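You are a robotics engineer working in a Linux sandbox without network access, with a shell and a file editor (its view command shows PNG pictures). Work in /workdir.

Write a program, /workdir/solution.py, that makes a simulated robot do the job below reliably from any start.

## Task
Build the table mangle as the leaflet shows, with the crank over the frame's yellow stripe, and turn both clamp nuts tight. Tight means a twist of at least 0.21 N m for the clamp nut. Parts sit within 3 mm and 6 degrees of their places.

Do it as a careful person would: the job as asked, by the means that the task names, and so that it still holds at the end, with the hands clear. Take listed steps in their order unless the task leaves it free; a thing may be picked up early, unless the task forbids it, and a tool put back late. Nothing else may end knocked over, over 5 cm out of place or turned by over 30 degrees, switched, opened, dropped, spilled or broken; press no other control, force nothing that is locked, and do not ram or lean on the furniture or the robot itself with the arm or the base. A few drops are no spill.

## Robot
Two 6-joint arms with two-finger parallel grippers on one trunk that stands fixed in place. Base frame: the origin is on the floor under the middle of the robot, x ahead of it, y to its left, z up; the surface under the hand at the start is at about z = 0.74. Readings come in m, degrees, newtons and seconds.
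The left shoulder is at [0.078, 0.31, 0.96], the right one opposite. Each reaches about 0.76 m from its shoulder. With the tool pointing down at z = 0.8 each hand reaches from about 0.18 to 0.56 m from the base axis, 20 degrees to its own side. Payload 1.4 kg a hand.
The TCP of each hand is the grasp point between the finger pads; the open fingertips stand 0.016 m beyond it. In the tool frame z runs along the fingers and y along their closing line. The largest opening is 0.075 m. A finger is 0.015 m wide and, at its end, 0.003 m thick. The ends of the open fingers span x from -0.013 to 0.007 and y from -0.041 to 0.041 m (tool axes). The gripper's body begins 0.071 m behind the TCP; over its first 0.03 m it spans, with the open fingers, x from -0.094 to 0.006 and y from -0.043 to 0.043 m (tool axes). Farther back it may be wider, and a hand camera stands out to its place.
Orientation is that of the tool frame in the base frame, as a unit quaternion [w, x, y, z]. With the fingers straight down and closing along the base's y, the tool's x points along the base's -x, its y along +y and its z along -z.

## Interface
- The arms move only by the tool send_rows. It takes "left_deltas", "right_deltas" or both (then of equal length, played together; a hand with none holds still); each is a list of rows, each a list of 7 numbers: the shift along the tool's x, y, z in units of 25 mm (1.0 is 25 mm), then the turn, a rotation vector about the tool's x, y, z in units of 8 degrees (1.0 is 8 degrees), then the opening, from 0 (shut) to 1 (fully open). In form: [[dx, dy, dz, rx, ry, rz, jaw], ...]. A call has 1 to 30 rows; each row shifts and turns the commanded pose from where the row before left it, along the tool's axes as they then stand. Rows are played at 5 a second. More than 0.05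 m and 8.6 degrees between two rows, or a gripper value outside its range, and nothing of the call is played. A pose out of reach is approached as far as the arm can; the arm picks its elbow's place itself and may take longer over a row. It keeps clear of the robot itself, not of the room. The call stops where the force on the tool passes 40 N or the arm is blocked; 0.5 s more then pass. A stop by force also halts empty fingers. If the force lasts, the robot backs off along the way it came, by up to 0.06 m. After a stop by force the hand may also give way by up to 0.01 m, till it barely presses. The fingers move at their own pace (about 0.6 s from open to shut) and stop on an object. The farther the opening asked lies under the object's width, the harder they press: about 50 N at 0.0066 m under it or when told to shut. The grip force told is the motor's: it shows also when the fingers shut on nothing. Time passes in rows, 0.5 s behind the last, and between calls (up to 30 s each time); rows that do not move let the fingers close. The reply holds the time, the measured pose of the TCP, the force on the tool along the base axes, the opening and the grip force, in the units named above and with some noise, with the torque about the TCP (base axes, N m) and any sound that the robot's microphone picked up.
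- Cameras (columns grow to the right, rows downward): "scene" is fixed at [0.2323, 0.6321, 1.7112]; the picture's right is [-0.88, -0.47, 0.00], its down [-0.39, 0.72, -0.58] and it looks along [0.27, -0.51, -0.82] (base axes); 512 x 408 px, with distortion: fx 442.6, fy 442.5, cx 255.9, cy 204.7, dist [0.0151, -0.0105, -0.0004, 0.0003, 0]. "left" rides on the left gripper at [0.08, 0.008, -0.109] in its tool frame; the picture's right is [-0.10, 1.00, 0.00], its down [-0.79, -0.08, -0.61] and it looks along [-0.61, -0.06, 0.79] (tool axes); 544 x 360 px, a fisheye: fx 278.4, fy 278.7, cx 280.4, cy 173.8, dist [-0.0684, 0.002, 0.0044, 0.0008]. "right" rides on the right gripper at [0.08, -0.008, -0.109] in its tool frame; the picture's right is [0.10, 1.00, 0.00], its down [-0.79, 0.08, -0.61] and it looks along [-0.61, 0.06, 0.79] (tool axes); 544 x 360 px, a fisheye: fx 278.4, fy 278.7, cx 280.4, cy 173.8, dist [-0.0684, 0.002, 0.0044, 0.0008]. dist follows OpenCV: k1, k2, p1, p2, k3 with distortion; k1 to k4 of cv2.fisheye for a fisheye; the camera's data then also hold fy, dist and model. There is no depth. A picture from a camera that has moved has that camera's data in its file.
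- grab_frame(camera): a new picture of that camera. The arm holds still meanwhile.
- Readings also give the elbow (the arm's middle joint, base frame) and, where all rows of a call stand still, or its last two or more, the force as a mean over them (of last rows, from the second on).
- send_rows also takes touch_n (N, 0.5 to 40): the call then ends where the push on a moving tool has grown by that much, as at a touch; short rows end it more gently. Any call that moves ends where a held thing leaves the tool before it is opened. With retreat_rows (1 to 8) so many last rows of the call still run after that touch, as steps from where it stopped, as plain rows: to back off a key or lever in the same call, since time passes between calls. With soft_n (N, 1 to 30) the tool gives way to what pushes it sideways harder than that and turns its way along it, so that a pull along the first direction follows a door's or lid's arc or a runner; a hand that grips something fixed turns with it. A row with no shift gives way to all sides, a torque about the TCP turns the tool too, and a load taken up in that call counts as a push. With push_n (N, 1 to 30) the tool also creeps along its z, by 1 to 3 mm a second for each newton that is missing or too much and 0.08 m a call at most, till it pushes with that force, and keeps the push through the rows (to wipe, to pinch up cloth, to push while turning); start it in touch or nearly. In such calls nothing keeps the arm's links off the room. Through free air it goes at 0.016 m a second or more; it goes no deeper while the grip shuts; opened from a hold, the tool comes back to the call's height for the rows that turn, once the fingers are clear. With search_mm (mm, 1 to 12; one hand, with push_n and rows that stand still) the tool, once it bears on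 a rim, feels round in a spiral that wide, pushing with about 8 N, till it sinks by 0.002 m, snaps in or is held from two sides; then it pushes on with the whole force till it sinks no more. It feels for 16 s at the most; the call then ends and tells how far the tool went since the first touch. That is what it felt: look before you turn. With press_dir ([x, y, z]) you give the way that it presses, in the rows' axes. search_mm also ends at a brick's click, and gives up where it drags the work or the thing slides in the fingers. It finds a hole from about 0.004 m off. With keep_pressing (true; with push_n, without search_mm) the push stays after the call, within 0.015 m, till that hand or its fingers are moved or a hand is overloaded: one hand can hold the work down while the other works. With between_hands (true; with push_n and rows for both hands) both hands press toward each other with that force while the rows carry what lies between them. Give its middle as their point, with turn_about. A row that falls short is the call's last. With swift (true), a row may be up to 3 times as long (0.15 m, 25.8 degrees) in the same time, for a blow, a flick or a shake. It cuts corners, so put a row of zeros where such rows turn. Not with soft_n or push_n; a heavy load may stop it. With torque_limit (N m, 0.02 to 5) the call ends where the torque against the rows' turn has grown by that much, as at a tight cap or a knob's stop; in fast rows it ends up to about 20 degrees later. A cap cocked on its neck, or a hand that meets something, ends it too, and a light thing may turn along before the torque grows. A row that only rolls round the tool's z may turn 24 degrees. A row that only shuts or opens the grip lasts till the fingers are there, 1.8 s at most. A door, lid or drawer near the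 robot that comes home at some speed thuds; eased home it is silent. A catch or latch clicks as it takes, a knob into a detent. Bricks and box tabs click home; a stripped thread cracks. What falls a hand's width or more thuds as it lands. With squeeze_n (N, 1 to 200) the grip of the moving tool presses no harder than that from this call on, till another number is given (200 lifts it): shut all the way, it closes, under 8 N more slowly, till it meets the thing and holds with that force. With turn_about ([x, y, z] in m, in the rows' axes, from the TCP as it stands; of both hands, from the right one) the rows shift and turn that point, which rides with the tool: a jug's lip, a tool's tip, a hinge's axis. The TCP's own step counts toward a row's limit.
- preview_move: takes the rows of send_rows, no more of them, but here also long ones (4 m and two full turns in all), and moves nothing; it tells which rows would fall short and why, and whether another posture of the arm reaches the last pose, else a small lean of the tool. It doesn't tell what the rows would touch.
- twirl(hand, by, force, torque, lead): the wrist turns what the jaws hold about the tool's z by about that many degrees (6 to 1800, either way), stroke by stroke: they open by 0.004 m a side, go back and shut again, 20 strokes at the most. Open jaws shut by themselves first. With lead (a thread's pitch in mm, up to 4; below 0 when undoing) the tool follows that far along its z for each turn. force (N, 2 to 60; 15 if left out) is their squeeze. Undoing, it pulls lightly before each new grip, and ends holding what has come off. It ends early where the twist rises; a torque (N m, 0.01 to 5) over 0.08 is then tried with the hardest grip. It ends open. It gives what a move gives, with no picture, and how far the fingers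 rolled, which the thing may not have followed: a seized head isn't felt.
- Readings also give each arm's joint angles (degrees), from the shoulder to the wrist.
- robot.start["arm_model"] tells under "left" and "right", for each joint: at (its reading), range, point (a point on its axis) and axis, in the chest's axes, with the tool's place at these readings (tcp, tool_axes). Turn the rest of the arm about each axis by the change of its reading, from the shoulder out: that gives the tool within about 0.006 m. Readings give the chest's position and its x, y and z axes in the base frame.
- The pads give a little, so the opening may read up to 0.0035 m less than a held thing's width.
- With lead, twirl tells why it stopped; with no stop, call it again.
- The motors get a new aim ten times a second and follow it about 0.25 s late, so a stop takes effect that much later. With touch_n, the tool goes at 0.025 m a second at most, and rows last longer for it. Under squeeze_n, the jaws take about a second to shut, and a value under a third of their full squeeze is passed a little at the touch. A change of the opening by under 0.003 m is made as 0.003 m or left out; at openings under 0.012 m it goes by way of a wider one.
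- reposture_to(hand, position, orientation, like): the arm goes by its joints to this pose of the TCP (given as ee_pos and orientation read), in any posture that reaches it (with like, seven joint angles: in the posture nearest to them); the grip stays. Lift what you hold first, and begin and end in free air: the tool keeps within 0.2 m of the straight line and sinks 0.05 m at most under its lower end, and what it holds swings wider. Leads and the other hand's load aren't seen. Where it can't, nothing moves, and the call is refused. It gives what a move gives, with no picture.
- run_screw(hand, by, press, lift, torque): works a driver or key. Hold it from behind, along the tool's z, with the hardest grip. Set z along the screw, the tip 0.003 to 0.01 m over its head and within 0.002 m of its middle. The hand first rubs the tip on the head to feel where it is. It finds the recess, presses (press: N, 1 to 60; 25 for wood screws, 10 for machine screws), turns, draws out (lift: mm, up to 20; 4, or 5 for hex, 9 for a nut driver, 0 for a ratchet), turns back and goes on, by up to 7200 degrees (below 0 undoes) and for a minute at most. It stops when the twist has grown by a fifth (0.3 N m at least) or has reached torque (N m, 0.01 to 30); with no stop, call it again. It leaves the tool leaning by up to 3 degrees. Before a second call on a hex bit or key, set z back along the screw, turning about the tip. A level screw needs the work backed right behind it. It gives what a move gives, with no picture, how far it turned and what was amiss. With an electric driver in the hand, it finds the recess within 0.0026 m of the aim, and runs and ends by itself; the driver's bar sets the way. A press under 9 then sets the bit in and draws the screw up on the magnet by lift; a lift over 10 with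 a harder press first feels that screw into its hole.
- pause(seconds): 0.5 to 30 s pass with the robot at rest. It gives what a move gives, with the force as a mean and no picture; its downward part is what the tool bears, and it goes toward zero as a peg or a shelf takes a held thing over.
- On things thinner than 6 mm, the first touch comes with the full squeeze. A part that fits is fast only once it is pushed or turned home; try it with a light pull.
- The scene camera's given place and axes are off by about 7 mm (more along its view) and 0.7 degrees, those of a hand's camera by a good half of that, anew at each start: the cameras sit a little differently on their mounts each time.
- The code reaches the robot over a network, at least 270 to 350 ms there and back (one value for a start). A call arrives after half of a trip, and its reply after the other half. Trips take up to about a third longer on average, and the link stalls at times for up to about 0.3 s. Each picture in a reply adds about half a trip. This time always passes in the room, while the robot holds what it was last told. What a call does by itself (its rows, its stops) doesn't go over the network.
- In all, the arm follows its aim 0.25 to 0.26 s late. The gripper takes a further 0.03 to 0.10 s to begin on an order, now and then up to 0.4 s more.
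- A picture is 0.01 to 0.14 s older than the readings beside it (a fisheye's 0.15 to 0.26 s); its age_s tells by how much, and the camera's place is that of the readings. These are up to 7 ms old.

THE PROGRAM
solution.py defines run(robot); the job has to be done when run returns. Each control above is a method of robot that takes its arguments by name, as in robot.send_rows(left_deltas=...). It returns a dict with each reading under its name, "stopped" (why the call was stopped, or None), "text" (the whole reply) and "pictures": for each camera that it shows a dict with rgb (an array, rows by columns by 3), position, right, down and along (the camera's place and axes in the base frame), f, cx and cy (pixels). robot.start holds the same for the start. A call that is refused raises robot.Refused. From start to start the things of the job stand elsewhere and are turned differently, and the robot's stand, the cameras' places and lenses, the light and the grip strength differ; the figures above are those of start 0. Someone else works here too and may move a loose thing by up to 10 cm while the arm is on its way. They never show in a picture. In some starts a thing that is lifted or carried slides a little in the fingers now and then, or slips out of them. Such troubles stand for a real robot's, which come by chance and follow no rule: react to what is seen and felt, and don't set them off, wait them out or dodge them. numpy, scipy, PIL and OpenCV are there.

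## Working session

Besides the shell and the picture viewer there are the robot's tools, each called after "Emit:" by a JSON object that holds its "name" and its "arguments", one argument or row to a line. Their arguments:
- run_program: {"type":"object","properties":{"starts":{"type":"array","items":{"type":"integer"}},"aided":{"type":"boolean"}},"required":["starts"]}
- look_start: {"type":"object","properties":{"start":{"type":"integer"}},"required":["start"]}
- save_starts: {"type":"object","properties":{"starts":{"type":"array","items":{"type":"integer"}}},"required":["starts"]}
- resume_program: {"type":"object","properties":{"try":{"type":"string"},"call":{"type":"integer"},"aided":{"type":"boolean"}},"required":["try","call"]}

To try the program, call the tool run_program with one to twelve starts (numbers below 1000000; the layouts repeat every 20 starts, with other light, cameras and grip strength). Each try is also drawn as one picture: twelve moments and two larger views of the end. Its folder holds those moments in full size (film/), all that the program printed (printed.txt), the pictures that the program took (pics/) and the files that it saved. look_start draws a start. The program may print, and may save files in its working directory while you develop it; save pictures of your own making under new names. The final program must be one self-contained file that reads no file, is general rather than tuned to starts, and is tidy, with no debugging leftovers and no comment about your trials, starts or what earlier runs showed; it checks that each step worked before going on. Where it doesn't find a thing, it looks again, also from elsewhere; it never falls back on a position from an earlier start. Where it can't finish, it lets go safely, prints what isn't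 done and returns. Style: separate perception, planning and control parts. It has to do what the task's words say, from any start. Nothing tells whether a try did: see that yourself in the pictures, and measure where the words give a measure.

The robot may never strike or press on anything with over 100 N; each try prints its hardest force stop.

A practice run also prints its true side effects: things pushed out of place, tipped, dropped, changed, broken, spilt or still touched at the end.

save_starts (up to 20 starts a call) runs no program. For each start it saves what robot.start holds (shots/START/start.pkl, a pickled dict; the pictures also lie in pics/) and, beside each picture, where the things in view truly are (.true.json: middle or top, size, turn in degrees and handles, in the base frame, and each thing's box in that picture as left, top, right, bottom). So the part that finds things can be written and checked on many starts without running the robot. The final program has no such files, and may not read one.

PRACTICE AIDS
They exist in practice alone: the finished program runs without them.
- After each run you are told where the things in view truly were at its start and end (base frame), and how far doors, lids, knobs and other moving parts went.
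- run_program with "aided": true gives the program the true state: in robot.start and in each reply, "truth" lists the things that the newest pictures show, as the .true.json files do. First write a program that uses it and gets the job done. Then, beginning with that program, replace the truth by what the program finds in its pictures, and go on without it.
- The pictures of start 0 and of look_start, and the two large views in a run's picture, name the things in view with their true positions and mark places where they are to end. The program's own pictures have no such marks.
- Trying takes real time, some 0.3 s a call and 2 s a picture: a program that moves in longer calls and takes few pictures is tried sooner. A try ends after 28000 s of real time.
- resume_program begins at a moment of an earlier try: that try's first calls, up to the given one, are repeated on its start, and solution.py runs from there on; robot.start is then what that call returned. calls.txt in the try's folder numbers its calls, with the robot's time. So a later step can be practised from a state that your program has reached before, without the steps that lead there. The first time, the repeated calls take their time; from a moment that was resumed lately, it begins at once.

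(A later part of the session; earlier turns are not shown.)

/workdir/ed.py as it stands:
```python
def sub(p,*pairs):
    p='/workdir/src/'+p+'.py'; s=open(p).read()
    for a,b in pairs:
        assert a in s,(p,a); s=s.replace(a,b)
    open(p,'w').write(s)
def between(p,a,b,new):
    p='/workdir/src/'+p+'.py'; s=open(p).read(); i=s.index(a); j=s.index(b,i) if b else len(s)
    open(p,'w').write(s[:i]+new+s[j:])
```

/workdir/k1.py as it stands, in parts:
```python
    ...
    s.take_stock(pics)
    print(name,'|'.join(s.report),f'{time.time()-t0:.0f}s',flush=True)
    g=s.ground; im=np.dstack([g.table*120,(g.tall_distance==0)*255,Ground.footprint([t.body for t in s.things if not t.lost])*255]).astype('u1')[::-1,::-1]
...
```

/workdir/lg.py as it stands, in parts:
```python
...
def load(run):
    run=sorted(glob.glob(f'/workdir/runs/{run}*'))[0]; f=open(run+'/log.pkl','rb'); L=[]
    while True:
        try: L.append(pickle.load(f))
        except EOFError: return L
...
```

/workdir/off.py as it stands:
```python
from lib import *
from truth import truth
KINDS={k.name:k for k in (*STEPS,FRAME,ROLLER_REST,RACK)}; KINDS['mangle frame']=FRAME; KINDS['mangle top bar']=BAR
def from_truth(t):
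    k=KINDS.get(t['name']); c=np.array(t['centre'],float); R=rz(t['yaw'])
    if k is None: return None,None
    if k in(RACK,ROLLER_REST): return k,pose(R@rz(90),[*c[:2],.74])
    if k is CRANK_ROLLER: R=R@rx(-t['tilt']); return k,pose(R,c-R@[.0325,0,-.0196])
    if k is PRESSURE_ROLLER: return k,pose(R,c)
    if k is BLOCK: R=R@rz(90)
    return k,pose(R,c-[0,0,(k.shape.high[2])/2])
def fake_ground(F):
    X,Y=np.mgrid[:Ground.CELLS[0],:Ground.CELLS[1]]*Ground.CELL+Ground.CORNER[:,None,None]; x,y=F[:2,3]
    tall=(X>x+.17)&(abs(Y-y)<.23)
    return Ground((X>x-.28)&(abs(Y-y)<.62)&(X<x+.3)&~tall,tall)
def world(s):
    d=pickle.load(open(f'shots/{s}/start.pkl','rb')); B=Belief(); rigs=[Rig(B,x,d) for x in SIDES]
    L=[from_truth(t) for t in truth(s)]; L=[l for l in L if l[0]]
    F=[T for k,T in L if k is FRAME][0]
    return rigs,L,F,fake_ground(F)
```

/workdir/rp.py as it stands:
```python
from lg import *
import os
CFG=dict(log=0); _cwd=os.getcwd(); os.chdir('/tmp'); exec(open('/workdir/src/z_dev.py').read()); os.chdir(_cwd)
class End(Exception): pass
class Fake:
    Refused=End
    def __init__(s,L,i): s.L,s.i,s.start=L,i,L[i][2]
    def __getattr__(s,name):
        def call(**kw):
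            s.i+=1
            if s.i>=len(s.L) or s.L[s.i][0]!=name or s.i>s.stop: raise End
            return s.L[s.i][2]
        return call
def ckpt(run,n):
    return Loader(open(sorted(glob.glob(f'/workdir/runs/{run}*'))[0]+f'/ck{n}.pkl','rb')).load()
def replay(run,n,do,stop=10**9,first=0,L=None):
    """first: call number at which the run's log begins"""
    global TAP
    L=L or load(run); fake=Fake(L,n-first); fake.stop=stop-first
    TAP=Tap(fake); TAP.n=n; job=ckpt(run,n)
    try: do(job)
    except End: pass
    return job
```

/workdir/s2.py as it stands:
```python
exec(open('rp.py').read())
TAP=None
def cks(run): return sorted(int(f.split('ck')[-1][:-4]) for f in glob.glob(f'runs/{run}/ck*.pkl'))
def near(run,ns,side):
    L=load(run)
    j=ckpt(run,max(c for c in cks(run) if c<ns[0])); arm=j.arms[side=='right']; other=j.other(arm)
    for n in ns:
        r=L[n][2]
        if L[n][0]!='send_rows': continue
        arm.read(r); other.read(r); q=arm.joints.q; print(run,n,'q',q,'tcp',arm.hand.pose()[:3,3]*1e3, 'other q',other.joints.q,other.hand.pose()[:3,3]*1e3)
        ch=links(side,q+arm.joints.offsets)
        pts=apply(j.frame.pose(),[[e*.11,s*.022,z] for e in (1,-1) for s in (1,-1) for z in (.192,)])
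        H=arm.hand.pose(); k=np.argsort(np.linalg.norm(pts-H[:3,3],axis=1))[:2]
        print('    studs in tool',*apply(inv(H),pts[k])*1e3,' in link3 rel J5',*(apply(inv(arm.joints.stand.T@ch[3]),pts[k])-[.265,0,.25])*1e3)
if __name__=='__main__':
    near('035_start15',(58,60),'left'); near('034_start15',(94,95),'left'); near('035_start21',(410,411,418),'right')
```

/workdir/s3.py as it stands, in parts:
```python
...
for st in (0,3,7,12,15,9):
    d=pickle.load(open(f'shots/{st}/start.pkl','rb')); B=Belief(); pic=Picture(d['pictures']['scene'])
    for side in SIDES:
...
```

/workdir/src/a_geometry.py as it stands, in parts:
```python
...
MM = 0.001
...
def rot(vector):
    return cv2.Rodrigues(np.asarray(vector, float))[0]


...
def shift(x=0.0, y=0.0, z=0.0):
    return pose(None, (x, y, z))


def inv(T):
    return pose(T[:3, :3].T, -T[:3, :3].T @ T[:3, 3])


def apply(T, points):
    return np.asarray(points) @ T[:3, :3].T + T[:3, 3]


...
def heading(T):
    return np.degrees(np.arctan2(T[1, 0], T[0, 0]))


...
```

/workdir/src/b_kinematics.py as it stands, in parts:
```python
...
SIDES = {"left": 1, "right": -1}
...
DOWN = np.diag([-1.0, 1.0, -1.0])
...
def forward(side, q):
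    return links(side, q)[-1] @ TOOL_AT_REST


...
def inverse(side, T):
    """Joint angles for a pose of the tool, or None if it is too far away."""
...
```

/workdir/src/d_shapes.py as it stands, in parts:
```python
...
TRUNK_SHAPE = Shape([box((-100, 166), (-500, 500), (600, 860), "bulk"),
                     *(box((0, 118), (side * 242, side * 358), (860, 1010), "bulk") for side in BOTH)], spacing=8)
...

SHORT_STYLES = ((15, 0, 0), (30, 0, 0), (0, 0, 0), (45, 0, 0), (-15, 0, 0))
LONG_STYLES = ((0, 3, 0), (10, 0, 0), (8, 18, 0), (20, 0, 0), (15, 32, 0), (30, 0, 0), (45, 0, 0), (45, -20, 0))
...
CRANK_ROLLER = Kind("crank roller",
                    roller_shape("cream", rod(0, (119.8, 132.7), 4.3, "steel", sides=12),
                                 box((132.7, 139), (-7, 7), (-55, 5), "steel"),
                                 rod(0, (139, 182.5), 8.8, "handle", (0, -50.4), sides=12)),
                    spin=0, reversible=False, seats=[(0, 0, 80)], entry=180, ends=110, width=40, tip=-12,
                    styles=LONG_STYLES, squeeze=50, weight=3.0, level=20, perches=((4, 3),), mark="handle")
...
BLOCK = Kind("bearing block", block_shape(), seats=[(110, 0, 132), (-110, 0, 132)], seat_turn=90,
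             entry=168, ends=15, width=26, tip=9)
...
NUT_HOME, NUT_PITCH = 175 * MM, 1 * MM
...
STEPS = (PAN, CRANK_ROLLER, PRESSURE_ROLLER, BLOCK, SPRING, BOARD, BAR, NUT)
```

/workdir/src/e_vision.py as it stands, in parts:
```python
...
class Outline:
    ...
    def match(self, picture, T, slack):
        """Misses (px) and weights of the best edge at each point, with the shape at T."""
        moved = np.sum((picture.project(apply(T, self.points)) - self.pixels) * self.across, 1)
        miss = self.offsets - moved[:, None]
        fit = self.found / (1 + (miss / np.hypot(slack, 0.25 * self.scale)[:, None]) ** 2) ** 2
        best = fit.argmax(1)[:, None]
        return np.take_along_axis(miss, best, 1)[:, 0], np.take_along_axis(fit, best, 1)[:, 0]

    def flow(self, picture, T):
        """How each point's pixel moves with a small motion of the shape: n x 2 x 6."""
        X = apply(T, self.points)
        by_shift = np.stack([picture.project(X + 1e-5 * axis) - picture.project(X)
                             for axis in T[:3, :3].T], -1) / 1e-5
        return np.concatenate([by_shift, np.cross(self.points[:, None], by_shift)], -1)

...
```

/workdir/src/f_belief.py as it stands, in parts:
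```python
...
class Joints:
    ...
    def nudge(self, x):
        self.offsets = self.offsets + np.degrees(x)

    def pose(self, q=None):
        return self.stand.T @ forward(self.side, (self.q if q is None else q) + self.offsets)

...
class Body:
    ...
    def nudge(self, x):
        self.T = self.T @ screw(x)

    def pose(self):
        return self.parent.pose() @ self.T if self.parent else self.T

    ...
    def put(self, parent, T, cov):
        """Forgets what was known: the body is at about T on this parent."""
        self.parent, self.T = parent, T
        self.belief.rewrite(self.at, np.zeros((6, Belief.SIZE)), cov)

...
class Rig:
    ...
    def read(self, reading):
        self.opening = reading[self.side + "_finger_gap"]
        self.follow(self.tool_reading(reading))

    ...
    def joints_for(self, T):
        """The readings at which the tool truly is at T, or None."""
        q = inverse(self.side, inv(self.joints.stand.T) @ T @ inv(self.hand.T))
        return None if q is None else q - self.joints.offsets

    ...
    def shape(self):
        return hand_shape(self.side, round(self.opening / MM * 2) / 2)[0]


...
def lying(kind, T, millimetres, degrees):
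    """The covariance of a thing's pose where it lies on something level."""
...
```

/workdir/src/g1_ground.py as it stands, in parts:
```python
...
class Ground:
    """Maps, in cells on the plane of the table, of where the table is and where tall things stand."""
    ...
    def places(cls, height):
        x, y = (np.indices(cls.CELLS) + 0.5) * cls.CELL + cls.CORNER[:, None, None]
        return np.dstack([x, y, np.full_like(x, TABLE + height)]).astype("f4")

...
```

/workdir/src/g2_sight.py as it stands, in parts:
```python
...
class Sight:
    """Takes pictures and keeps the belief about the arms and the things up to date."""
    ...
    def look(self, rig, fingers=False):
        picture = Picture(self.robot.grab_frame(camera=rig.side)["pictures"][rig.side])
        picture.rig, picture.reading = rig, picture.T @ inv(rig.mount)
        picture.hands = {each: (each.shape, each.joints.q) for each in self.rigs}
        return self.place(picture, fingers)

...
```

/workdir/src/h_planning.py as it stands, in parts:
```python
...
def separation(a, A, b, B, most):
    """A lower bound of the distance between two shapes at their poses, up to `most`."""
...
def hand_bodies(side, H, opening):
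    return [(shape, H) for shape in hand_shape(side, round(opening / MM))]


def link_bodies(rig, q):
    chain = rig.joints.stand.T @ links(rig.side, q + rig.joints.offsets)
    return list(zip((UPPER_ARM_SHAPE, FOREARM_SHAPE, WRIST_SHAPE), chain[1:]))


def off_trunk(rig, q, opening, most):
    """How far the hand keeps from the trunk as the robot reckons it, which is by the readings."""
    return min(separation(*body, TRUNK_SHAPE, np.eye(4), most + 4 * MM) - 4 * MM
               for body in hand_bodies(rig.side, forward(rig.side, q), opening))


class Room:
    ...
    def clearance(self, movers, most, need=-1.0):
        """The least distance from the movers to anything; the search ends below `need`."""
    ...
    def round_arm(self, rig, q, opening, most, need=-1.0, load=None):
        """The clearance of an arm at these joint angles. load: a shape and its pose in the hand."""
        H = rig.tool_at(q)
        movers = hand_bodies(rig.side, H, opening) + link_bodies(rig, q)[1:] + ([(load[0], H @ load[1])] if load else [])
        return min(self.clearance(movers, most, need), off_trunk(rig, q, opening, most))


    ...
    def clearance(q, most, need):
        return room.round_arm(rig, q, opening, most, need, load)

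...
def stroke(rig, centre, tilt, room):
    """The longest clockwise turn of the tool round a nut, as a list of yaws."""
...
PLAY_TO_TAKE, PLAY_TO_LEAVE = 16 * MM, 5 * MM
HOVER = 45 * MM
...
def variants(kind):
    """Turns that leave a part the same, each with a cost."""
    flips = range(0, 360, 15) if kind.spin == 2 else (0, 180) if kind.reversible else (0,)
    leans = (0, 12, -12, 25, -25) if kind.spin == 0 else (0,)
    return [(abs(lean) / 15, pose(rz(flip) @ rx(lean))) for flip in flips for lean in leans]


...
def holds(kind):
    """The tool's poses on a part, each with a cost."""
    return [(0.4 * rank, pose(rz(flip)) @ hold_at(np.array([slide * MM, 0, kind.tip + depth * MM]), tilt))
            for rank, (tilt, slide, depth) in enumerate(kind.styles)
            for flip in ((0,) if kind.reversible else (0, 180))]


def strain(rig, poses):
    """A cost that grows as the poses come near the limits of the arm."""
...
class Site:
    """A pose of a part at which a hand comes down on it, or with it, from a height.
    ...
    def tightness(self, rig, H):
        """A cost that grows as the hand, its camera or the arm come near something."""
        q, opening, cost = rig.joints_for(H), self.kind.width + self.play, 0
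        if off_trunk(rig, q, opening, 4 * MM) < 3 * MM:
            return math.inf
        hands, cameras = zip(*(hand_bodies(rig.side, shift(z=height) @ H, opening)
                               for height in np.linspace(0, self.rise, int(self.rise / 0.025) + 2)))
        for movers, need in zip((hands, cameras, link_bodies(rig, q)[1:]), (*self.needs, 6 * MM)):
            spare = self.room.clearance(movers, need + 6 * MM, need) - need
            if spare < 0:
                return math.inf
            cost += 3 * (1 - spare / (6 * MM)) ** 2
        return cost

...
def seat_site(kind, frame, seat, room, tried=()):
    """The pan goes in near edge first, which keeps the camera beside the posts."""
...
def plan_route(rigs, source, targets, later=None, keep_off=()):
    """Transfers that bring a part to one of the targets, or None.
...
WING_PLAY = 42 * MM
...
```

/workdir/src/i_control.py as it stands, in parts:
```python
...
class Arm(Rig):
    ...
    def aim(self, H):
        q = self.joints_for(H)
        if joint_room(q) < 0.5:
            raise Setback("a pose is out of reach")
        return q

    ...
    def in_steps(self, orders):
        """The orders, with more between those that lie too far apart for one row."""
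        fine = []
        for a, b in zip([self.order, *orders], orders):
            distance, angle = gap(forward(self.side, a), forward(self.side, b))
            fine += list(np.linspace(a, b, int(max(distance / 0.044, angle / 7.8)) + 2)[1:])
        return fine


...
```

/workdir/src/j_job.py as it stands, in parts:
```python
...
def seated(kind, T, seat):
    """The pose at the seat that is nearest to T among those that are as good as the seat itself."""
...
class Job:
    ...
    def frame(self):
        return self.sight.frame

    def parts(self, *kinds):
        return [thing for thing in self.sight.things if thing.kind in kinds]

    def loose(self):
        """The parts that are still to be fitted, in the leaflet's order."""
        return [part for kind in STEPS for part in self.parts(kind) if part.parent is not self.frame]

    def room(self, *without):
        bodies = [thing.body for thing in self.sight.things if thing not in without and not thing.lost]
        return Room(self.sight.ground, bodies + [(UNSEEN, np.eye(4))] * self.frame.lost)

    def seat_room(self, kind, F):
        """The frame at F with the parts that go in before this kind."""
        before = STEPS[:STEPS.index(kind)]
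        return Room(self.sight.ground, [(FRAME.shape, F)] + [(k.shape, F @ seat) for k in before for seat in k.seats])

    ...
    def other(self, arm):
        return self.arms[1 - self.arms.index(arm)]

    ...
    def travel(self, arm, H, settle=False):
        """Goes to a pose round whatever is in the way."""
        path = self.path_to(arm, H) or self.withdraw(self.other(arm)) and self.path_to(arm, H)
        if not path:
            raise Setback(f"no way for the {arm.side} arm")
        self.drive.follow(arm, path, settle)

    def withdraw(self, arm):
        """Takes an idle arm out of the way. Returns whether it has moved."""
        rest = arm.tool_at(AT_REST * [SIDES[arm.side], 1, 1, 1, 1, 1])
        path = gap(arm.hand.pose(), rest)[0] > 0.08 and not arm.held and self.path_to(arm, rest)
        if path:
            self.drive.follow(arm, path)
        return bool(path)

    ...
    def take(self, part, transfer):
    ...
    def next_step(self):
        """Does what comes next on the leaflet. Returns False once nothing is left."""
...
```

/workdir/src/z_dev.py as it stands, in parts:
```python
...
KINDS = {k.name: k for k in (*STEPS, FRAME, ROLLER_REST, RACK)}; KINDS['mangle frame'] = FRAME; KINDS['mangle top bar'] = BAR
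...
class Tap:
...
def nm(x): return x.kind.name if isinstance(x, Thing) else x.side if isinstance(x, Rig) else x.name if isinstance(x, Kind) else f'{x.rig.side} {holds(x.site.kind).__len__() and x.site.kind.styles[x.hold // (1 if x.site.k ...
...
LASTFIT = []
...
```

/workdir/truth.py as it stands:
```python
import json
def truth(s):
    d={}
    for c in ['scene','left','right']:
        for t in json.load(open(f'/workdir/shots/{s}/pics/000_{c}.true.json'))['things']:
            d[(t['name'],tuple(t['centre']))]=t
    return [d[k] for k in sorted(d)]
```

```bash
cd /workdir && cat > t1.py <<'E'
from rp import *
L=load('035_start15')
for n,ck in ((85,78),(99,92),(117,106),(136,126)):
    name,kw,r=L[n]; print(n,r['stopped'],{k:len(v) for k,v in kw.items() if 'deltas' in k})
    job=ckpt('035_start15',ck); print(' frame before',job.frame.T[:2,3],heading(job.frame.T))
    for s in SIDES:
        if s+'_deltas' in kw:
            T0=tcp(L[n-1][2],s); T1=tcp(r,s)
            T=T0.copy(); m=int(r['stopped'].split()[3]) if r['stopped'] else 30
            for row in kw[s+'_deltas'][:m]: T=T@pose(rot(np.radians(np.array(row[3:6])*8)),np.array(row[:3])*.025)
            q1,qc=inverse(s,T1),inverse(s,T)
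            print('  ',s,'from',T0[:3,3]*1e3,'to',T1[:3,3]*1e3,'cmd',T[:3,3]*1e3,'q',q1,'dq',qc-q1,'F',r[s+'_ft_force'],'gap',r[s+'_finger_gap'])
            rig=[a for a in job.arms if a.side==s][0]; print('     trunk',off_trunk(rig,qc,.013,.1)+.004)
E
python t1.py; grep -n "spot.*frame" runs/035_start15/dev.txt | sed -n 1,14p | cut -c1-200
```

```text
85 stopped in row 24 (right hand): the arm was blocked; the commanded pose is now the measured one {'right_deltas': 24}
 frame before [0.5 0.1] -175.10966655128215
   right from [399.5  42.9 826.8] to [343.9 159.6 822.2] cmd [327.3 253.  969.8] q [55.3 39.8 99.8 -7.2 11.7  7. ] dq [  4.3  -5.3  -5.7 -16.6   6.5  -3. ] F [3.8, 2.7, -0.9] gap 0.014
     trunk 0.10400000000000001
99 None {'right_deltas': 24}
 frame before [0.5 0.2] 159.15878917566556
   right from [547.8  60.1 826.6] to [488.   18.1 827.2] cmd [444.1  27.7 828.6] q [32.2 38.9 99.2 -3.5 17.5 12.7] dq [ 2.1 -2.6  1.6  6.7  4.5 -0.8] F [11.7, 3.6, -2.6] gap 0.0139
     trunk 0.10400000000000001
117 stopped in row 30 (left hand): the arm was blocked; the commanded pose is now the measured one {'left_deltas': 30, 'right_deltas': 30}
 frame before [0.4 0.1] 142.99019932691274
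   left from [325.3 143.9 823.5] to [363.2 236.7 824.7] cmd [448.1 229.7 909.8] q [-18.6   2.8 146.1  -2.6  17.6  18.7] dq [  0.4  -3.2  -4.4 -16.2   5.7  -2.4] F [-3.6, 0.3, -7.1] gap 0.0144
     trunk 0.09369640262859753
   right from [491.1  14.6 826.4] to [351.6  24.7 828.7] cmd [314.2  31.  835.8] q [ 55.3  23.8 122.1  -3.6 -29.7 -46.3] dq [ 2.9 -3.8  0.4  7.4  4.4 -1.9] F [0.4, 0.7, -0.1] gap 0.0149
     trunk -0.0020342146390862625
136 stopped in row 14 (left hand): the arm was blocked; the commanded pose is now the measured one {'left_deltas': 14, 'right_deltas': 14}
 frame before [0.4 0.1] 93.53008124490859
   left from [355.  235.7 820. ] to [349.  211.2 820.4] cmd [418.  129.9 896.7] q [-22.6   2.5 146.6  -1.2  15.7  21.8] dq [ -2.4  -1.8  -5.3 -16.1 -10.7   0.7] F [2.5, -1.9, -3.1] gap 0.0139
     trunk 0.08677206970521359
   right from [358.3  24.1 824.2] to [347.7  -0.2 824.1] cmd [338.2 -69.1 820.8] q [ 54.5  22.8 122.5   1.8 -31.4 -45.2] dq [-1.4 -1.8  1.9 12.2 -8.8  0.4] F [-0.7, -2.3, 2.1] gap 0.0139
     trunk 0.01698747887037569
5:[29 90s]   spot l frame True sc 0.49 n 238 su 4.8 mo [-5.6  3.2 -0.2 -0.1  0.3  0.1] / sc 0.52 n 236 su 2.0 err [ 3.8 -4.3 -0. ] fr [ 3.8 -4.3 -0. ]
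7:[31 93s]   spot l frame True sc 0.55 n 873 su 1.8 / sc 0.55 n 876 su 1.3 err [ 3.9 -3.5 -0. ] fr [ 3.9 -3.5 -0. ]
11:[35 102s]   spot l frame True sc 0.52 n 736 su 2.8 / sc 0.52 n 734 su 2.0 err [ 3.5 -2.2 -0. ] fr [ 3.5 -2.2 -0. ]
14:[37 105s]   spot l frame True sc 0.56 n 618 su 3.0 mo [ 0.8  3.1 -0.4 -0.1 -0.  -0.2] err [ 3.3 -2.7 -0. ] fr [ 3.3 -2.7 -0. ]
16:[39 109s]   spot l frame True sc 0.52 n 744 su 2.7 / sc 0.53 n 744 su 2.0 err [ 2.9 -2.1 -0. ] fr [ 2.9 -2.1 -0. ]
31:[57 169s]   spot l frame True sc 0.43 n 633 su 1.6 / sc 0.44 n 631 su 1.4 err [ 0.8 -0.9 -0.1] fr [ 0.8 -0.9 -0.1]
42:[66 209s]   spot r frame True sc 0.42 n 820 su 5.4 mo [-6.3 -5.1  1.3 -0.4  0.3 -0.3] / sc 0.45 n 818 su 2.1 err [ 6.9  4.6 -0.1] fr [ 6.9  4.6 -0.1]
46:[71 224s]   spot r frame True sc 0.46 n 792 su 1.9 / sc 0.47 n 793 su 1.9 err [ 6.6  4.3 -0.1] fr [ 6.6  4.3 -0.1]
49:[73 227s]   spot r frame True sc 0.54 n 511 su 3.2 mo [ 0.9  2.2 -1.6 -0.2 -0.1  0. ] / sc 0.55 n 516 su 2.1 err [ 6.6  4.  -0.1] fr [ 6.6  4.  -0.1]
53:[78 238s]   spot r frame True sc 0.55 n 479 su 2.6 / sc 0.55 n 481 su 1.3 err [ 6.1  4.3 -0.1] fr [ 6.1  4.3 -0.1]
64:[89 273s]   spot r frame True sc 0.61 n 764 su 3.9 mo [-1.5 19.2  1.7 -0.4  0.1  0.4] / sc 0.61 n 760 su 2.8 err [ 6.6  7.  -0.1] fr [ 6.6  7.  -0.1]
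69:[92 283s]   spot l frame True sc 0.72 n 427 su 6.2 mo [ 2.3 10.9  0.5  0.1  0.3 -0.1] / sc 0.73 n 426 su 1.9 err [-0.6 -1.4 -0.1] fr [-0.6 -1.4 -0.1]
74:[96 298s]   spot r frame True sc 0.59 n 899 su 4.9 mo [-4.9 -4.9  2.9 -0.5  0.3  0.1] / sc 0.59 n 899 su 3.7 mo [-4.8 -5.   2.9 -0.5  0.3  0.2] err [4.5 0.9 0. ] fr [4.5 0.9 0. ]
88:[106 326s]   spot l frame True sc 0.73 n 413 su 5.0 mo [ 3.4  7.6  0.5  0.1  0.3 -0.1] / sc 0.74 n 406 su 1.7 err [-1.4 -0.4  0. ] fr [-1.4 -0.4  0. ]
```

```bash
cd /workdir && grep -v "stops so far: [0-9]*$" runs/035_start15/dev.txt | grep -n "STOPPED\|SETBACK\|=====\| take " | tail -32 | cut -c1-170; cat > t2.py <<'E'
from rp import *
from s2 import cks
import sys
job=ckpt(sys.argv[1],int(sys.argv[2])); part=job.loose()[0]; kind=part.kind; F=job.frame.pose()
print(kind.name,part.pose()[:3,3],F[:3,3],heading(F))
t0=time.time()
seat=seat_site(kind,F,part.seat,job.seat_room(kind,F)); source=Site(kind,part.pose(),job.room(part))
route=plan_route(job.arms,source,[seat]); print(route and [(nm(t),t.site.T[:2,3],heading(t.take@pose(DOWN))) for t in route],time.time()-t0)
E
```

```text
227:[298 896s] take rubber spring left (30, 0, 0) cost 0.7
251:[320 957s] ===== fit_part rubber spring
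252:[320 957s] take rubber spring right (30, 0, 0) cost 0.9
272:[343 1021s] ===== fit_part feed board
273:[343 1021s] take feed board right (20, 0, -4) cost 2.2
294:[366 1084s] ===== fit_part feed board
295:[366 1084s] take feed board right (30, -20, -4) cost 6.0
380:[449 1301s] ===== fit_part top bar
381:[449 1301s] take top bar right (45, 0, 0) cost 3.0
403:[476 1378s] ===== fit_part clamp nut
404:[476 1378s] take clamp nut left (30, 0, 0) cost 1.1
423:[498 1438s] ===== fit_part clamp nut
424:[498 1438s] take clamp nut right (45, 0, 0) cost 2.8
425:[502 1457s] SETBACK the right arm was stopped: out of reach
426:[502 1457s] ===== fit_part clamp nut
427:[502 1457s] take clamp nut left (-15, 0, 0) cost 5.8
428:[503 1458s] SETBACK the right arm was stopped: out of reach
429:[503 1458s] ===== fit_part clamp nut
430:[503 1458s] take clamp nut left (45, 0, 0) cost 5.8
431:[507 1478s] SETBACK the left arm was stopped: out of reach
432:[507 1478s] ===== fit_part clamp nut
433:[507 1478s] take clamp nut right (45, 0, 0) cost 6.8
436:[514 1504s] SETBACK the right arm was stopped: out of reach
437:[514 1504s] ===== fit_part clamp nut
438:[514 1504s] take clamp nut left (45, 0, 0) cost 9.7
439:[515 1505s] SETBACK the right arm was stopped: out of reach
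440:[515 1505s] ===== fit_part clamp nut
441:[515 1505s] take clamp nut left (-15, 0, 0) cost 9.9
442:[516 1506s] SETBACK the right arm was stopped: out of reach
443:[516 1506s] ===== fit_part clamp nut
444:[516 1506s] take clamp nut right (45, 0, 0) cost 11.1
445:[518 1515s] SETBACK the right arm was stopped: out of reach
```

```bash
cd /workdir && python t2.py 035_start15 498; cat > t3.py <<'E'
from rp import *
L=load('035_start15')
job=ckpt('035_start15',498)
for n in (501,502,503,506,507,513,514,515,516,517,518):
    name,kw,r=L[n]
    if name!='send_rows': continue
    s=[s for s in SIDES if s+'_deltas' in kw][0]; rig=[a for a in job.arms if a.side==s][0]
    q=inverse(s,tcp(r,s)); print(n,s,round((off_trunk(rig,q,r[s+'_finger_gap'],.1)+.004)*1e3,1),[l for l in r['text'].split('\n') if 'reach' in l][:1])
E
python t3.py | cut -c1-260
```

```text
clamp nut [0.3 0.  0.7] [0.4 0.1 0.7] 92.6700289746941
[('left (-15, 0, 0) cost 5.8', array([0.4, 0.2]), np.float64(-135.04199461144836))] 0.20811867713928223
501 right 30.6 []
502 right -0.7 ["right hand out of reach, approached as far as the arm can: row 19 (row 19: the arm would meet the robot's body; short by 0.004 m and 1.0 degrees)"]
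503 right -2.4 ["right hand out of reach, approached as far as the arm can: row 2 (row 2: the arm would meet the robot's body; short by 0.009 m and 1.0 degrees)"]
506 left 36.3 []
507 left 2.4 ["left hand out of reach, approached as far as the arm can: row 14 (row 14: the arm would meet the robot's body; short by 0.006 m and 2.0 degrees)"]
514 right 0.9 ["right hand out of reach, approached as far as the arm can: row 1 (row 1: the arm would meet the robot's body; short by 0.004 m and 1.0 degrees)"]
515 right 1.1 ["right hand out of reach, approached as far as the arm can: row 1 (row 1: the arm would meet the robot's body; short by 0.006 m and 1.0 degrees)"]
516 right -2.1 ["right hand out of reach, approached as far as the arm can: row 2 (row 2: the arm would meet the robot's body; short by 0.008 m and 1.0 degrees)"]
517 right 33.7 []
518 right 0.0 ["right hand out of reach, approached as far as the arm can: row 7 (row 7: the arm would meet the robot's body; short by 0.012 m and 2.0 degrees)"]
```

```bash
cd /workdir && python - <<'E'
from ed import *
sub('h_planning',
('''    return min(separation(*body, TRUNK_SHAPE, np.eye(4), most + 4 * MM) - 4 * MM
               for body in hand_bodies(rig.side, forward(rig.side, q), opening))
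''','''    return min(separation(*body, TRUNK_SHAPE, np.eye(4), most)
               for body in hand_bodies(rig.side, forward(rig.side, q), opening))
'''),
('off_trunk(rig, q, opening, most))\n','off_trunk(rig, q, opening, most + 6 * MM) - 6 * MM)\n'),
('if off_trunk(rig, q, opening, 4 * MM) < 3 * MM:','if off_trunk(rig, q, opening, 0.012) < 0.01:'))
sub('i_control',
('''        """The orders, with more between those that lie too far apart for one row."""
        fine = []
''','''        """The orders that keep off the trunk, with more between those too far apart for one row."""
        orders, fine = [q for q in orders if off_trunk(self, q, self.opening, 0.01) > 2 * MM] or orders, []
'''))
E
python t2.py 035_start15 498; cat s2.py; cat p3.py | head -30
```

```text
clamp nut [0.3 0.  0.7] [0.4 0.1 0.7] 92.6700289746941
[('left (-15, 0, 0) cost 5.8', array([0.4, 0.2]), np.float64(-135.04199461144836))] 0.26333165168762207
exec(open('rp.py').read())
TAP=None
def cks(run): return sorted(int(f.split('ck')[-1][:-4]) for f in glob.glob(f'runs/{run}/ck*.pkl'))
def near(run,ns,side):
    L=load(run)
    j=ckpt(run,max(c for c in cks(run) if c<ns[0])); arm=j.arms[side=='right']; other=j.other(arm)
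    for n in ns:
        r=L[n][2]
        if L[n][0]!='send_rows': continue
        arm.read(r); other.read(r); q=arm.joints.q; print(run,n,'q',q,'tcp',arm.hand.pose()[:3,3]*1e3, 'other q',other.joints.q,other.hand.pose()[:3,3]*1e3)
        ch=links(side,q+arm.joints.offsets)
        pts=apply(j.frame.pose(),[[e*.11,s*.022,z] for e in (1,-1) for s in (1,-1) for z in (.192,)])
        H=arm.hand.pose(); k=np.argsort(np.linalg.norm(pts-H[:3,3],axis=1))[:2]
        print('    studs in tool',*apply(inv(H),pts[k])*1e3,' in link3 rel J5',*(apply(inv(arm.joints.stand.T@ch[3]),pts[k])-[.265,0,.25])*1e3)
if __name__=='__main__':
    near('035_start15',(58,60),'left'); near('034_start15',(94,95),'left'); near('035_start21',(410,411,418),'right')
from off import *
import sys
def P(T): return f'({T[0,3]:.3f},{T[1,3]:.3f},{heading(T):.0f})'
FRONT={0:.29,1:.335,10:.29,2:.34,3:.34,4:.24,6:.29,7:.24,8:.19,9:.24,11:.24,13:.29,15:.24,17:.34}
for st in map(int,sys.argv[1:]):
    rigs,L,F,g=world(st); t0=time.time()
    X,Y=np.moveaxis(Ground.places(0)[...,:2],2,0); x,y=F[:2,3]; tall=(X>x+.17)&(abs(Y-y)<.23)
    g=Ground((X>FRONT.get(st,x-.27))&(abs(Y-y)<.62),tall)
    room=Room(g,[(k.shape,T) for k,T in L if k is not FRAME and not k.small])
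    ps=plan_pulls(rigs,F,room)
    print(st,P(F),'->',*[''.join(r.side[0] for r,G in p.grips.items())+P(p.poses[-1]) for p in ps],f'{time.time()-t0:.1f}s aw {awkwardness(ps[-1].poses[-1] if ps else F):.1f}')
    if len(ps)>1:
        ps=plan_pulls(rigs,ps[0].poses[-1],room); print('    then',*[''.join(r.side[0] for r,G in p.grips.items())+P(p.poses[-1]) for p in ps])
```

```bash
cd /workdir && cat > p2.py <<'E'
from off import *
import sys
class R: pass
FRONT={0:.29,1:.335,10:.29,2:.34,3:.34,4:.24,6:.29,7:.24,8:.19,9:.24,11:.24,13:.29,15:.24,17:.34}
Z=np.zeros((6,6))
class Off(Job):
    def __init__(s,st,seed=0):
        r=R(); r.start=pickle.load(open(f'shots/{st}/start.pkl','rb')); super().__init__(r); s.log=[]
        for k,T in (from_truth(t) for t in truth(st)):
            t=[t for t in s.sight.things if t.kind is k and t.lost]
            if t: t[0].put(None,T,Z); t[0].lost=False
        F=s.frame.T; X,Y=np.moveaxis(Ground.places(0)[...,:2],2,0); x,y=F[:2,3]; tall=(X>x+.17)&(abs(Y-y)<.23)
        s.sight.ground=Ground((X>FRONT.get(st,x-.27))&(abs(Y-y)<.62),tall)
        rnd=np.random.default_rng(seed*100+st)
        if seed:
            for a in s.arms:
                at=np.r_[np.arange(200)[a.joints.at],np.arange(200)[a.joints.stand.at]]; x=rnd.multivariate_normal(np.zeros(12),s.sight.belief.cov[np.ix_(at,at)]*.6)
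                a.joints.nudge(x[:6]); a.joints.stand.nudge(x[6:])
        def move(arm,qs,settle=False):
            if qs: arm.joints.q=qs[-1]
            arm.opening=arm.jaw; s.rows+=len(qs)
        s.drive.move=move; s.rows=0
    def take(s,part,t):
        arm,H=t.rig,t.take; arm.hold=t.hold; part.tried.append((arm,t.hold))
        s.withdraw(s.other(arm)); arm.jaw=part.kind.width+PLAY_TO_TAKE; s.travel(arm,shift(z=HOVER)@H); part.put(arm.hand,inv(H)@part.pose(),0); arm.held=part; arm.jaw=arm.opening=part.kind.width
        s.log.append(arm.side[0]+':'+part.kind.name.split()[-1 if 'roller' not in part.kind.name else 0][:3])
    def set_down(s,arm,t):
        s.travel(arm,shift(z=HOVER)@t.leave); p=arm.held; p.put(None,t.leave@p.T,0); arm.held=None; s.log[-1]+='>T'
    def insert(s,arm,t):
        s.travel(arm,shift(z=t.site.rise)@t.leave); p=arm.held; p.put(s.frame,seated(p.kind,inv(s.frame.T)@t.leave@p.T,p.seat),0); arm.held=None; s.log[-1]+=f'{t.cost:.0f}'
    lay_in=insert
    def confirm(s,*a): pass
    def tighten(s,nut):
        centre = apply(s.frame.pose(), [*nut.seat[:2, 3], NUT_HOME + 4.5 * MM])
        s.log.append('n%d'%max(len(stroke(arm, centre, tilt, s.room(nut))) for tilt in (20, 30, 12) for arm in s.arms)); nut.tight=True
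    def pull(s,p):
        for arm in s.arms: s.withdraw(arm)
        for arm,G in p.grips.items(): arm.jaw=WING_PLAY; s.travel(arm,shift(z=HOVER)@s.frame.pose()@G)
        s.frame.T=p.poses[-1]
        for arm,G in p.grips.items(): arm.joints.q=arm.aim(shift(z=HOVER)@s.frame.pose()@G)
        s.log.append(f'P{len(p.grips)}({s.frame.T[0,3]:.2f},{s.frame.T[1,3]:.2f},{heading(s.frame.T):.0f})')
if __name__=="__main__":
  seed=int(sys.argv[1])
  for st in map(int,sys.argv[2:]):
    j=Off(st,seed); t0=time.time(); bad=0; res='ok'
    while bad<3:
        try:
            if not j.next_step(): break
        except Setback as e: j.log.append('!!'+str(e)); bad+=1
    print(st,'ok' if bad<3 else 'FAIL',f'{time.time()-t0:.0f}s',' '.join(j.log),flush=True)
E
(timeout 560 python p2.py 1 0 1 2 3 4 5 6 7 8 9 > /tmp/a.txt 2>&1 &) ; timeout 560 python p2.py 1 10 11 12 13 14 15 16 17 18 19 > /tmp/b.txt 2>&1; sleep 5; cat /tmp/a.txt /tmp/b.txt | cut -c1-330
```

```text
0 ok 16s l:blo>T l:nut>T l:spr>T r:spr>T P2(0.42,0.04,-90) l:pan>T l:pan1 l:cra5 l:pre2 l:blo2 l:blo1 l:spr1 r:spr1 r:boa2 r:boa4 r:bar3 l:nut1 l:nut1 n20 n24
1 ok 18s l:spr>T r:blo>T l:nut>T l:nut>T l:blo>T l:spr>T P2(0.43,0.03,-83) l:pan>T l:pan1 l:cra7 l:pre3 r:blo1 l:blo2 l:spr1 l:spr2 r:boa2 r:boa4 r:bar3 l:nut1 l:nut2 n24 n21
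2 ok 13s l:blo>T l:spr>T r:spr>T l:blo>T l:nut>T P2(0.43,-0.00,-90) l:pan3 l:cra11 l:pre3 r:blo2 l:blo1 l:spr1 r:spr1 r:boa3 r:boa2 r:bar3 r:nut1 l:nut1 n22 n30
3 ok 18s l:blo>T l:blo>T l:spr>T l:nut>T r:nut>T r:spr>T P1(0.54,0.01,-67) P2(0.43,0.03,-90) l:pan>T l:pan1 l:cra3 l:pre5 l:blo2 l:blo1 l:spr1 r:spr1 r:boa2 r:boa3 r:bar3 l:nut1 r:nut1 n29 n21
4 ok 13s r:blo>T l:blo>T P2(0.42,-0.00,-90) l:pan1 l:cra3 l:pre2 l:blo1 l:blo2 l:spr1 r:spr1 r:boa2 r:boa3 r:bar3 l:nut1 r:nut2 n29 n21
5 ok 14s r:blo>T r:spr>T P2(0.42,-0.00,-90) l:pan1 l:cra3 l:pre2 l:blo4 r:blo1 l:spr1 r:spr1 r:boa3 r:boa2 r:bar3 r:nut2 r:nut2 n27 n20
6 ok 18s l:blo>T r:spr>T r:blo>T l:nut>T P1(0.52,0.01,-61) P2(0.42,0.06,-90) l:pan>T l:pan1 l:cra2 l:pre2 l:blo1 r:blo1 l:spr1 r:spr1 r:boa2 r:boa4 r:bar3 l:nut1 r:nut1 n29 n19
7 ok 16s l:blo>T r:spr>T r:blo>T r:nut>T l:spr>T P2(0.42,-0.02,-90) l:pan1 l:cra3 l:pre2 l:blo1 r:blo1 r:spr1 l:spr1 r:boa2 r:boa2 r:bar3 l:nut2 r:nut1 n24 n24
8 FAIL 9s l:blo>T l:nut>T P2(0.43,-0.00,90) l:pan1 l:cra>T l:cra3 l:pre2 !!no way to bring a bearing block !!no way to bring a bearing block !!no way to bring a bearing block
9 ok 12s r:blo>T P2(0.43,-0.05,-90) l:pan1 l:cra3 l:pre2 r:blo2 l:blo1 l:spr1 r:spr1 r:boa2 r:boa3 r:bar3 r:nut2 r:nut2 n21 n26
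10 ok 15s l:blo>T r:nut>T r:blo>T l:nut>T P2(0.42,0.01,-90) l:pan2 l:cra3 l:pre2 l:blo1 r:blo1 r:spr1 l:spr2 r:boa2 r:boa3 r:bar3 r:nut1 l:nut1 n21 n25
11 ok 18s l:blo>T r:spr>T l:spr>T r:nut>T P1(0.52,-0.07,-85) P2(0.42,0.01,-90) l:pan1 l:cra3 l:pre2 r:blo1 l:blo1 r:spr1 l:spr1 r:boa1 r:boa1 r:bar3 r:nut4 r:nut1 n30 n21
12 ok 15s r:blo>T r:spr>T r:nut>T r:blo>T P2(0.42,-0.05,-90) l:pan1 l:cra4 l:pre3 l:blo1 r:blo1 l:spr1 r:spr1 r:boa2 r:boa2 r:bar3 r:nut1 r:nut1 n22 n23
13 ok 17s l:blo>T l:nut>T r:nut>T r:spr>T r:spr>T P2(0.43,0.03,-90) l:pan2 l:cra2 l:pre2 r:blo1 l:blo1 r:spr1 l:spr1 r:boa4 r:boa2 r:bar3 l:nut1 r:nut1 n30 n20
14 ok 16s l:spr>T r:blo>T r:spr>T l:nut>T P2(0.42,-0.00,-90) l:pan1 l:cra3 l:pre3 l:blo3 r:blo1 l:spr1 r:spr1 r:boa2 r:boa3 r:bar3 l:nut4 l:nut1 n21 n23
15 ok 18s l:blo>T r:nut>T P1(0.48,0.18,157) P2(0.43,0.10,97) l:pan2 l:cra>T l:cra3 l:pre2 l:blo1 r:blo2 r:spr1 l:spr1 r:boa7 r:boa3 r:bar3 l:nut2 l:nut1 n30 n20
16 ok 15s r:blo>T l:spr>T l:blo>T l:nut>T r:spr>T P2(0.42,0.01,-90) l:pan>T l:pan1 l:cra5 l:pre2 r:blo1 l:blo1 l:spr1 r:spr1 r:boa2 r:boa3 r:bar3 l:nut1 r:nut1 n27 n20
17 ok 16s l:nut>T l:spr>T r:nut>T r:blo>T l:blo>T P2(0.42,-0.00,-90) l:pan>T l:pan1 l:cra>T l:cra3 l:pre3 r:blo1 l:blo1 r:spr1 l:spr1 r:boa2 r:boa2 r:bar3 l:nut1 r:nut1 n24 n22
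18 ok 15s r:nut>T l:nut>T l:blo>T r:spr>T l:blo>T P2(0.45,-0.00,-90) l:pan>T l:pan1 l:cra>T l:cra3 l:pre3 l:blo1 r:blo3 l:spr1 r:spr1 r:boa2 r:boa4 r:bar3 r:nut1 l:nut1 n20 n22
19 ok 14s l:blo>T r:nut>T r:blo>T l:nut>T l:spr>T P2(0.42,-0.05,-90) l:pan1 l:cra6 l:pre3 l:blo1 r:blo1 l:spr1 r:spr2 r:boa2 r:boa3 r:bar3 r:nut1 l:nut1 n26 n21
```

```bash
cd /workdir && cat > t4.py <<'E'
from p2 import *
j=Off(8,1)
for t in j.sight.things: print(t.kind.name,(t.pose()[:3,3]*1e3).round(),round(heading(t.pose())),end='; ')
print()
def why(part):
    src=Site(part.kind,part.pose(),j.room(part))
    for rig in j.arms:
        for k,(c,hold) in enumerate(holds(part.kind)):
            for _,turn in variants(part.kind):
                H=part.pose()@turn@hold; q=rig.joints_for(H); st=strain(rig,[shift(z=HOVER)@H,H])
                if st<1e9:
                    hands,cams=hand_bodies(rig.side,H,part.kind.width+PLAY_TO_TAKE)
                    print('  ',rig.side,part.kind.styles[k],round(heading(H@pose(DOWN))),f'strain {st:.1f} trunk {off_trunk(rig,q,.04,.05)*1e3:.0f}',*[f'{src.room.clearance(m,.05)*1e3:.0f}' for m in([hands],[cams],link_bodies(rig,q)[1:])])
for b in j.parts(BLOCK): print(b.pose()[:3,3]); why(b)
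try:
    while j.next_step(): pass
except Setback as e: print(e)
b=j.loose()[0]; print(b.pose()[:3,3]); why(b)
E
python t4.py
```

```text
frame [483.   2. 740.] 115; top bar [ 488. -232.  754.] 169; drip pan [535. 436. 740.] 170; pressure roller [424. 312. 766.] 1; crank roller [425. 242. 766.] 1; rubber spring [ 251. -195.  739.] -61; rubber spring [324. -31. 739.] 103; clamp nut [ 230. -305.  739.] -11; clamp nut [318. -81. 739.] 156; feed board [ 384. -394.  754.] -16; feed board [ 405. -322.  754.] -16; bearing block [244. 152. 740.] -162; bearing block [293.  83. 740.] 25; ribbed board [ 408. -312.  740.] -16; roller rest [425. 277. 740.] 1; 
[0.24 0.15 0.74]
   left (15, 0, 0) 18 strain 1.0 trunk -23 13 -22 48
   left (30, 0, 0) 18 strain 1.6 trunk -49 11 -52 30
   left (0, 0, 0) -162 strain 4.3 trunk -38 -25 50 36
   left (0, 0, 0) 18 strain 0.5 trunk -5 13 3 37
   left (45, 0, 0) 18 strain 1.6 trunk -84 -10 -83 20
   left (-15, 0, 0) -162 strain 1.6 trunk -62 -41 27 18
   left (-15, 0, 0) 18 strain 0.3 trunk 5 10 20 17
   right (15, 0, 0) 18 strain 0.3 trunk -20 13 -22 49
   right (30, 0, 0) 18 strain 0.2 trunk -52 11 -50 29
   right (0, 0, 0) 18 strain 0.9 trunk 4 13 3 50
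   right (45, 0, 0) 18 strain 0.3 trunk -84 -10 -78 11
[0.29 0.08 0.74]
   left (15, 0, 0) 25 strain 0.3 trunk -14 11 -0 50
   left (15, 0, 0) -155 strain 7.7 trunk 9 13 18 44
   left (30, 0, 0) 25 strain 0.3 trunk -42 13 -19 47
   left (0, 0, 0) 25 strain 0.2 trunk 9 -8 27 11
   left (0, 0, 0) -155 strain 1.5 trunk -3 13 18 50
   left (45, 0, 0) 25 strain 0.7 trunk -62 13 -28 25
   left (-15, 0, 0) 25 strain 0.2 trunk 33 -10 40 -27
   left (-15, 0, 0) -155 strain 0.7 trunk -29 4 38 25
   right (15, 0, 0) 25 strain 0.2 trunk -4 11 6 46
   right (30, 0, 0) 25 strain 0.1 trunk -24 13 -12 48
   right (0, 0, 0) 25 strain 0.5 trunk 23 -8 33 26
   right (45, 0, 0) 25 strain 0.2 trunk -33 13 -22 17
no way to bring a bearing block
[0.24 0.15 0.74]
   left (15, 0, 0) 18 strain 1.0 trunk -23 13 -22 48
   left (30, 0, 0) 18 strain 1.6 trunk -49 11 -52 30
   left (0, 0, 0) -162 strain 4.3 trunk -38 -25 44 36
   left (0, 0, 0) 18 strain 0.5 trunk -5 13 3 28
   left (45, 0, 0) 18 strain 1.6 trunk -84 -10 -83 20
   left (-15, 0, 0) -162 strain 1.6 trunk -62 -41 27 18
   left (-15, 0, 0) 18 strain 0.3 trunk 5 10 20 6
   right (15, 0, 0) 18 strain 0.3 trunk -20 13 -22 49
   right (30, 0, 0) 18 strain 0.2 trunk -52 11 -50 29
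   right (0, 0, 0) 18 strain 0.9 trunk 4 13 3 50
   right (45, 0, 0) 18 strain 0.3 trunk -84 -10 -78 11
```

```bash
cd /workdir && python - <<'E'
from ed import *
between('h_planning','''        q, opening, cost = rig.joints_for(H), self.kind.width + self.play, 0''','''        hands, cameras = zip(''','''        q, opening = rig.joints_for(H), self.kind.width + self.play
        spare = off_trunk(rig, q, opening, 14 * MM) - 4 * MM
        if spare < 0:
            return math.inf
        cost = 6 * (1 - spare / (10 * MM)) ** 2
''')
sub('d_shapes',('(45, 0, 0), (-15, 0, 0))','(45, 0, 0), (-15, 0, 0), (-30, 0, 0))'))
E
(timeout 560 python p2.py 2 0 1 2 3 4 5 6 7 8 9 > /tmp/a.txt 2>&1 &) ; timeout 560 python p2.py 2 10 11 12 13 14 15 16 17 18 19 > /tmp/b.txt 2>&1; sleep 5; cat /tmp/a.txt /tmp/b.txt | grep '!!\|^8\|^15'| cut -c1-330; (for s in 1 3 4; do python p2.py $s 8; done > /tmp/a.txt &) ; for s in 5 6 0; do python p2.py $s 8; done; sleep 3; cat /tmp/a.txt
```

```text
8 ok 14s l:blo>T l:blo>T P2(0.42,-0.00,97) l:pan3 l:cra>T l:cra4 l:pre3 r:blo1 l:blo2 r:spr2 l:spr1 r:boa2 r:boa2 r:bar3 l:nut2 l:nut4 n23 n23
15 ok 16s l:blo>T r:nut>T P1(0.48,0.18,157) P2(0.42,0.10,97) l:pan3 l:cra>T l:cra3 l:pre2 l:blo1 r:blo2 r:spr1 l:spr1 r:boa9 r:boa3 r:bar3 r:nut2 l:nut1 n29 n16
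8 ok 14s l:blo>T P2(0.42,-0.00,90) l:pan1 l:cra>T l:cra3 l:pre2 l:blo1 r:blo4 l:spr1 l:spr1 r:boa4 r:boa2 r:bar3 r:nut4 l:nut6 n20 n30
8 ok 16s l:blo>T l:blo>T P2(0.42,-0.00,97) l:pan3 l:cra>T l:cra4 l:pre2 r:blo1 l:blo1 r:spr2 l:spr1 r:boa3 r:boa2 r:bar3 l:nut2 r:nut3 n20 n27
8 ok 15s l:blo>T P2(0.42,-0.00,90) r:blo>T l:pan3 l:cra>T l:cra3 l:pre2 r:blo1 l:blo1 r:spr2 l:spr1 r:boa2 r:boa2 r:bar3 l:nut2 l:nut7 n22 n25
8 ok 14s l:blo>T l:blo>T P2(0.43,-0.00,90) l:pan1 l:cra>T l:cra2 l:pre2 l:blo1 r:blo1 r:spr2 l:spr0 r:boa2 r:boa2 r:bar3 r:nut6 r:nut5 n24 n29
8 ok 16s l:blo>T P2(0.42,-0.00,90) l:pan1 l:cra>T l:cra4 l:pre2 l:blo1 r:blo4 r:spr2 l:spr1 r:boa3 r:boa2 r:bar3 r:nut5 l:nut6 n21 n30
8 ok 13s l:blo>T P2(0.42,-0.00,90) l:pan3 l:cra>T l:cra4 l:pre3 l:blo1 r:blo2 r:spr2 l:spr1 r:boa4 r:boa2 r:bar3 l:nut2 l:nut5 n20 n23
```

```bash
cd /workdir && grep -c off_trunk src/*.py | grep -v ':0' && cat > s8.py <<'E'
exec(open('s2.py').read())
import sys
class Got(Exception): pass
def axial(fit,picture):
    o=fit.outline; J=np.einsum("na,nai->ni",o.across,o.flow(picture,fit.T))
    w=o.match(picture,fit.T,.9)[1]; out=[]
    for k in (0,1):
        s=o.weight*(J[:,k]*MM/o.scale)**2; out+=[s.sum(),w@s/max(s.sum(),1e-9)]
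    return out
orig_spot=Sight.spot
def spot(self,picture,thing,wider=None):
    r=orig_spot(self,picture,thing,wider)
    if thing is not self.frame and not thing.kind.small:
        f=LASTFIT[-1] if len(LASTFIT)>1 and r==LASTFIT[-1].score else LASTFIT[0]
        d=[apply(thing.pose(),thing.kind.shape.middle)-t['centre'] for t in TAP.truth if KINDS.get(t['name']) is thing.kind]
        e=np.linalg.norm(min(d,key=np.linalg.norm))*1e3 if d and thing.kind is not CRANK_ROLLER else -1
        ROWS.append((RUN,TAP.n,thing.kind.name,'held' if thing.parent and thing.parent is not self.frame else 'seat' if thing.parent else 'free',r or 0,*(axial(f,picture) if hasattr(f,'outline') else (0,0,0,0)),e))
        COUNT[0]+=1
        if COUNT[0]>=1: raise End
    return r
Sight.spot=spot
ROWS=[]; COUNT=[0]
for d in sorted(glob.glob('runs/03[45]_*'))[int(sys.argv[1])::2]:
    RUN=d[5:]; L=load(RUN)
    lines=open(d+'/dev.txt').read().split('\n')
    for n in cks(RUN):
        why=[l for l in lines if l.startswith(f'[{n} ') and '=====' in l]
        if not why or not any(k in why[-1] for k in('pan','roller','board','bar')): continue
        # the first picture after the checkpoint
        m=next((i for i in range(n+1,len(L)) if L[i][0]=='grab_frame'),None)
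        if m is None: continue
        job=ckpt(RUN,n); fake=Fake(L,m-1); fake.stop=10**9; TAP=Tap(fake); TAP.n=m-1; TAP.truth=L[m][2].get('truth'); job=ckpt(RUN,n)
        k=[k for k in STEPS if k.name in why[-1]][0]; part=[p for p in job.loose() if p.kind is k]
        if not part: continue
        prev=max(i for i in range(m) if L[i][0]=='send_rows')
        for i in range(n,m):
            if L[i][0]=='send_rows':
                for a in job.arms: a.read(L[i][2])
        arm=[a for a in job.arms if a.side==L[m][1]['camera']][0]
        try: job.sight.spot(job.sight.look(arm),part[0],lying(k,part[0].pose(),6,6))
        except End: pass
for r in ROWS: print(r[0][:3],r[0][9:],r[1],r[2][:9],f'{r[4]:.2f} along n {r[5]:.0f} sc {r[6]:.2f} | across {r[7]:.0f} {r[8]:.2f} err {r[9]:.0f}')
E
(python s8.py 0 > /tmp/a.txt 2>&1 &); python s8.py 1 > /tmp/b.txt 2>&1; sleep 15; cat /tmp/a.txt /tmp/b.txt | sort -k4,5 -s | cut -c1-120 | paste - - | column -t -s$'\t' | head -70
```

```text
src/h_planning.py:3
src/i_control.py:1bash: column: command not found
```

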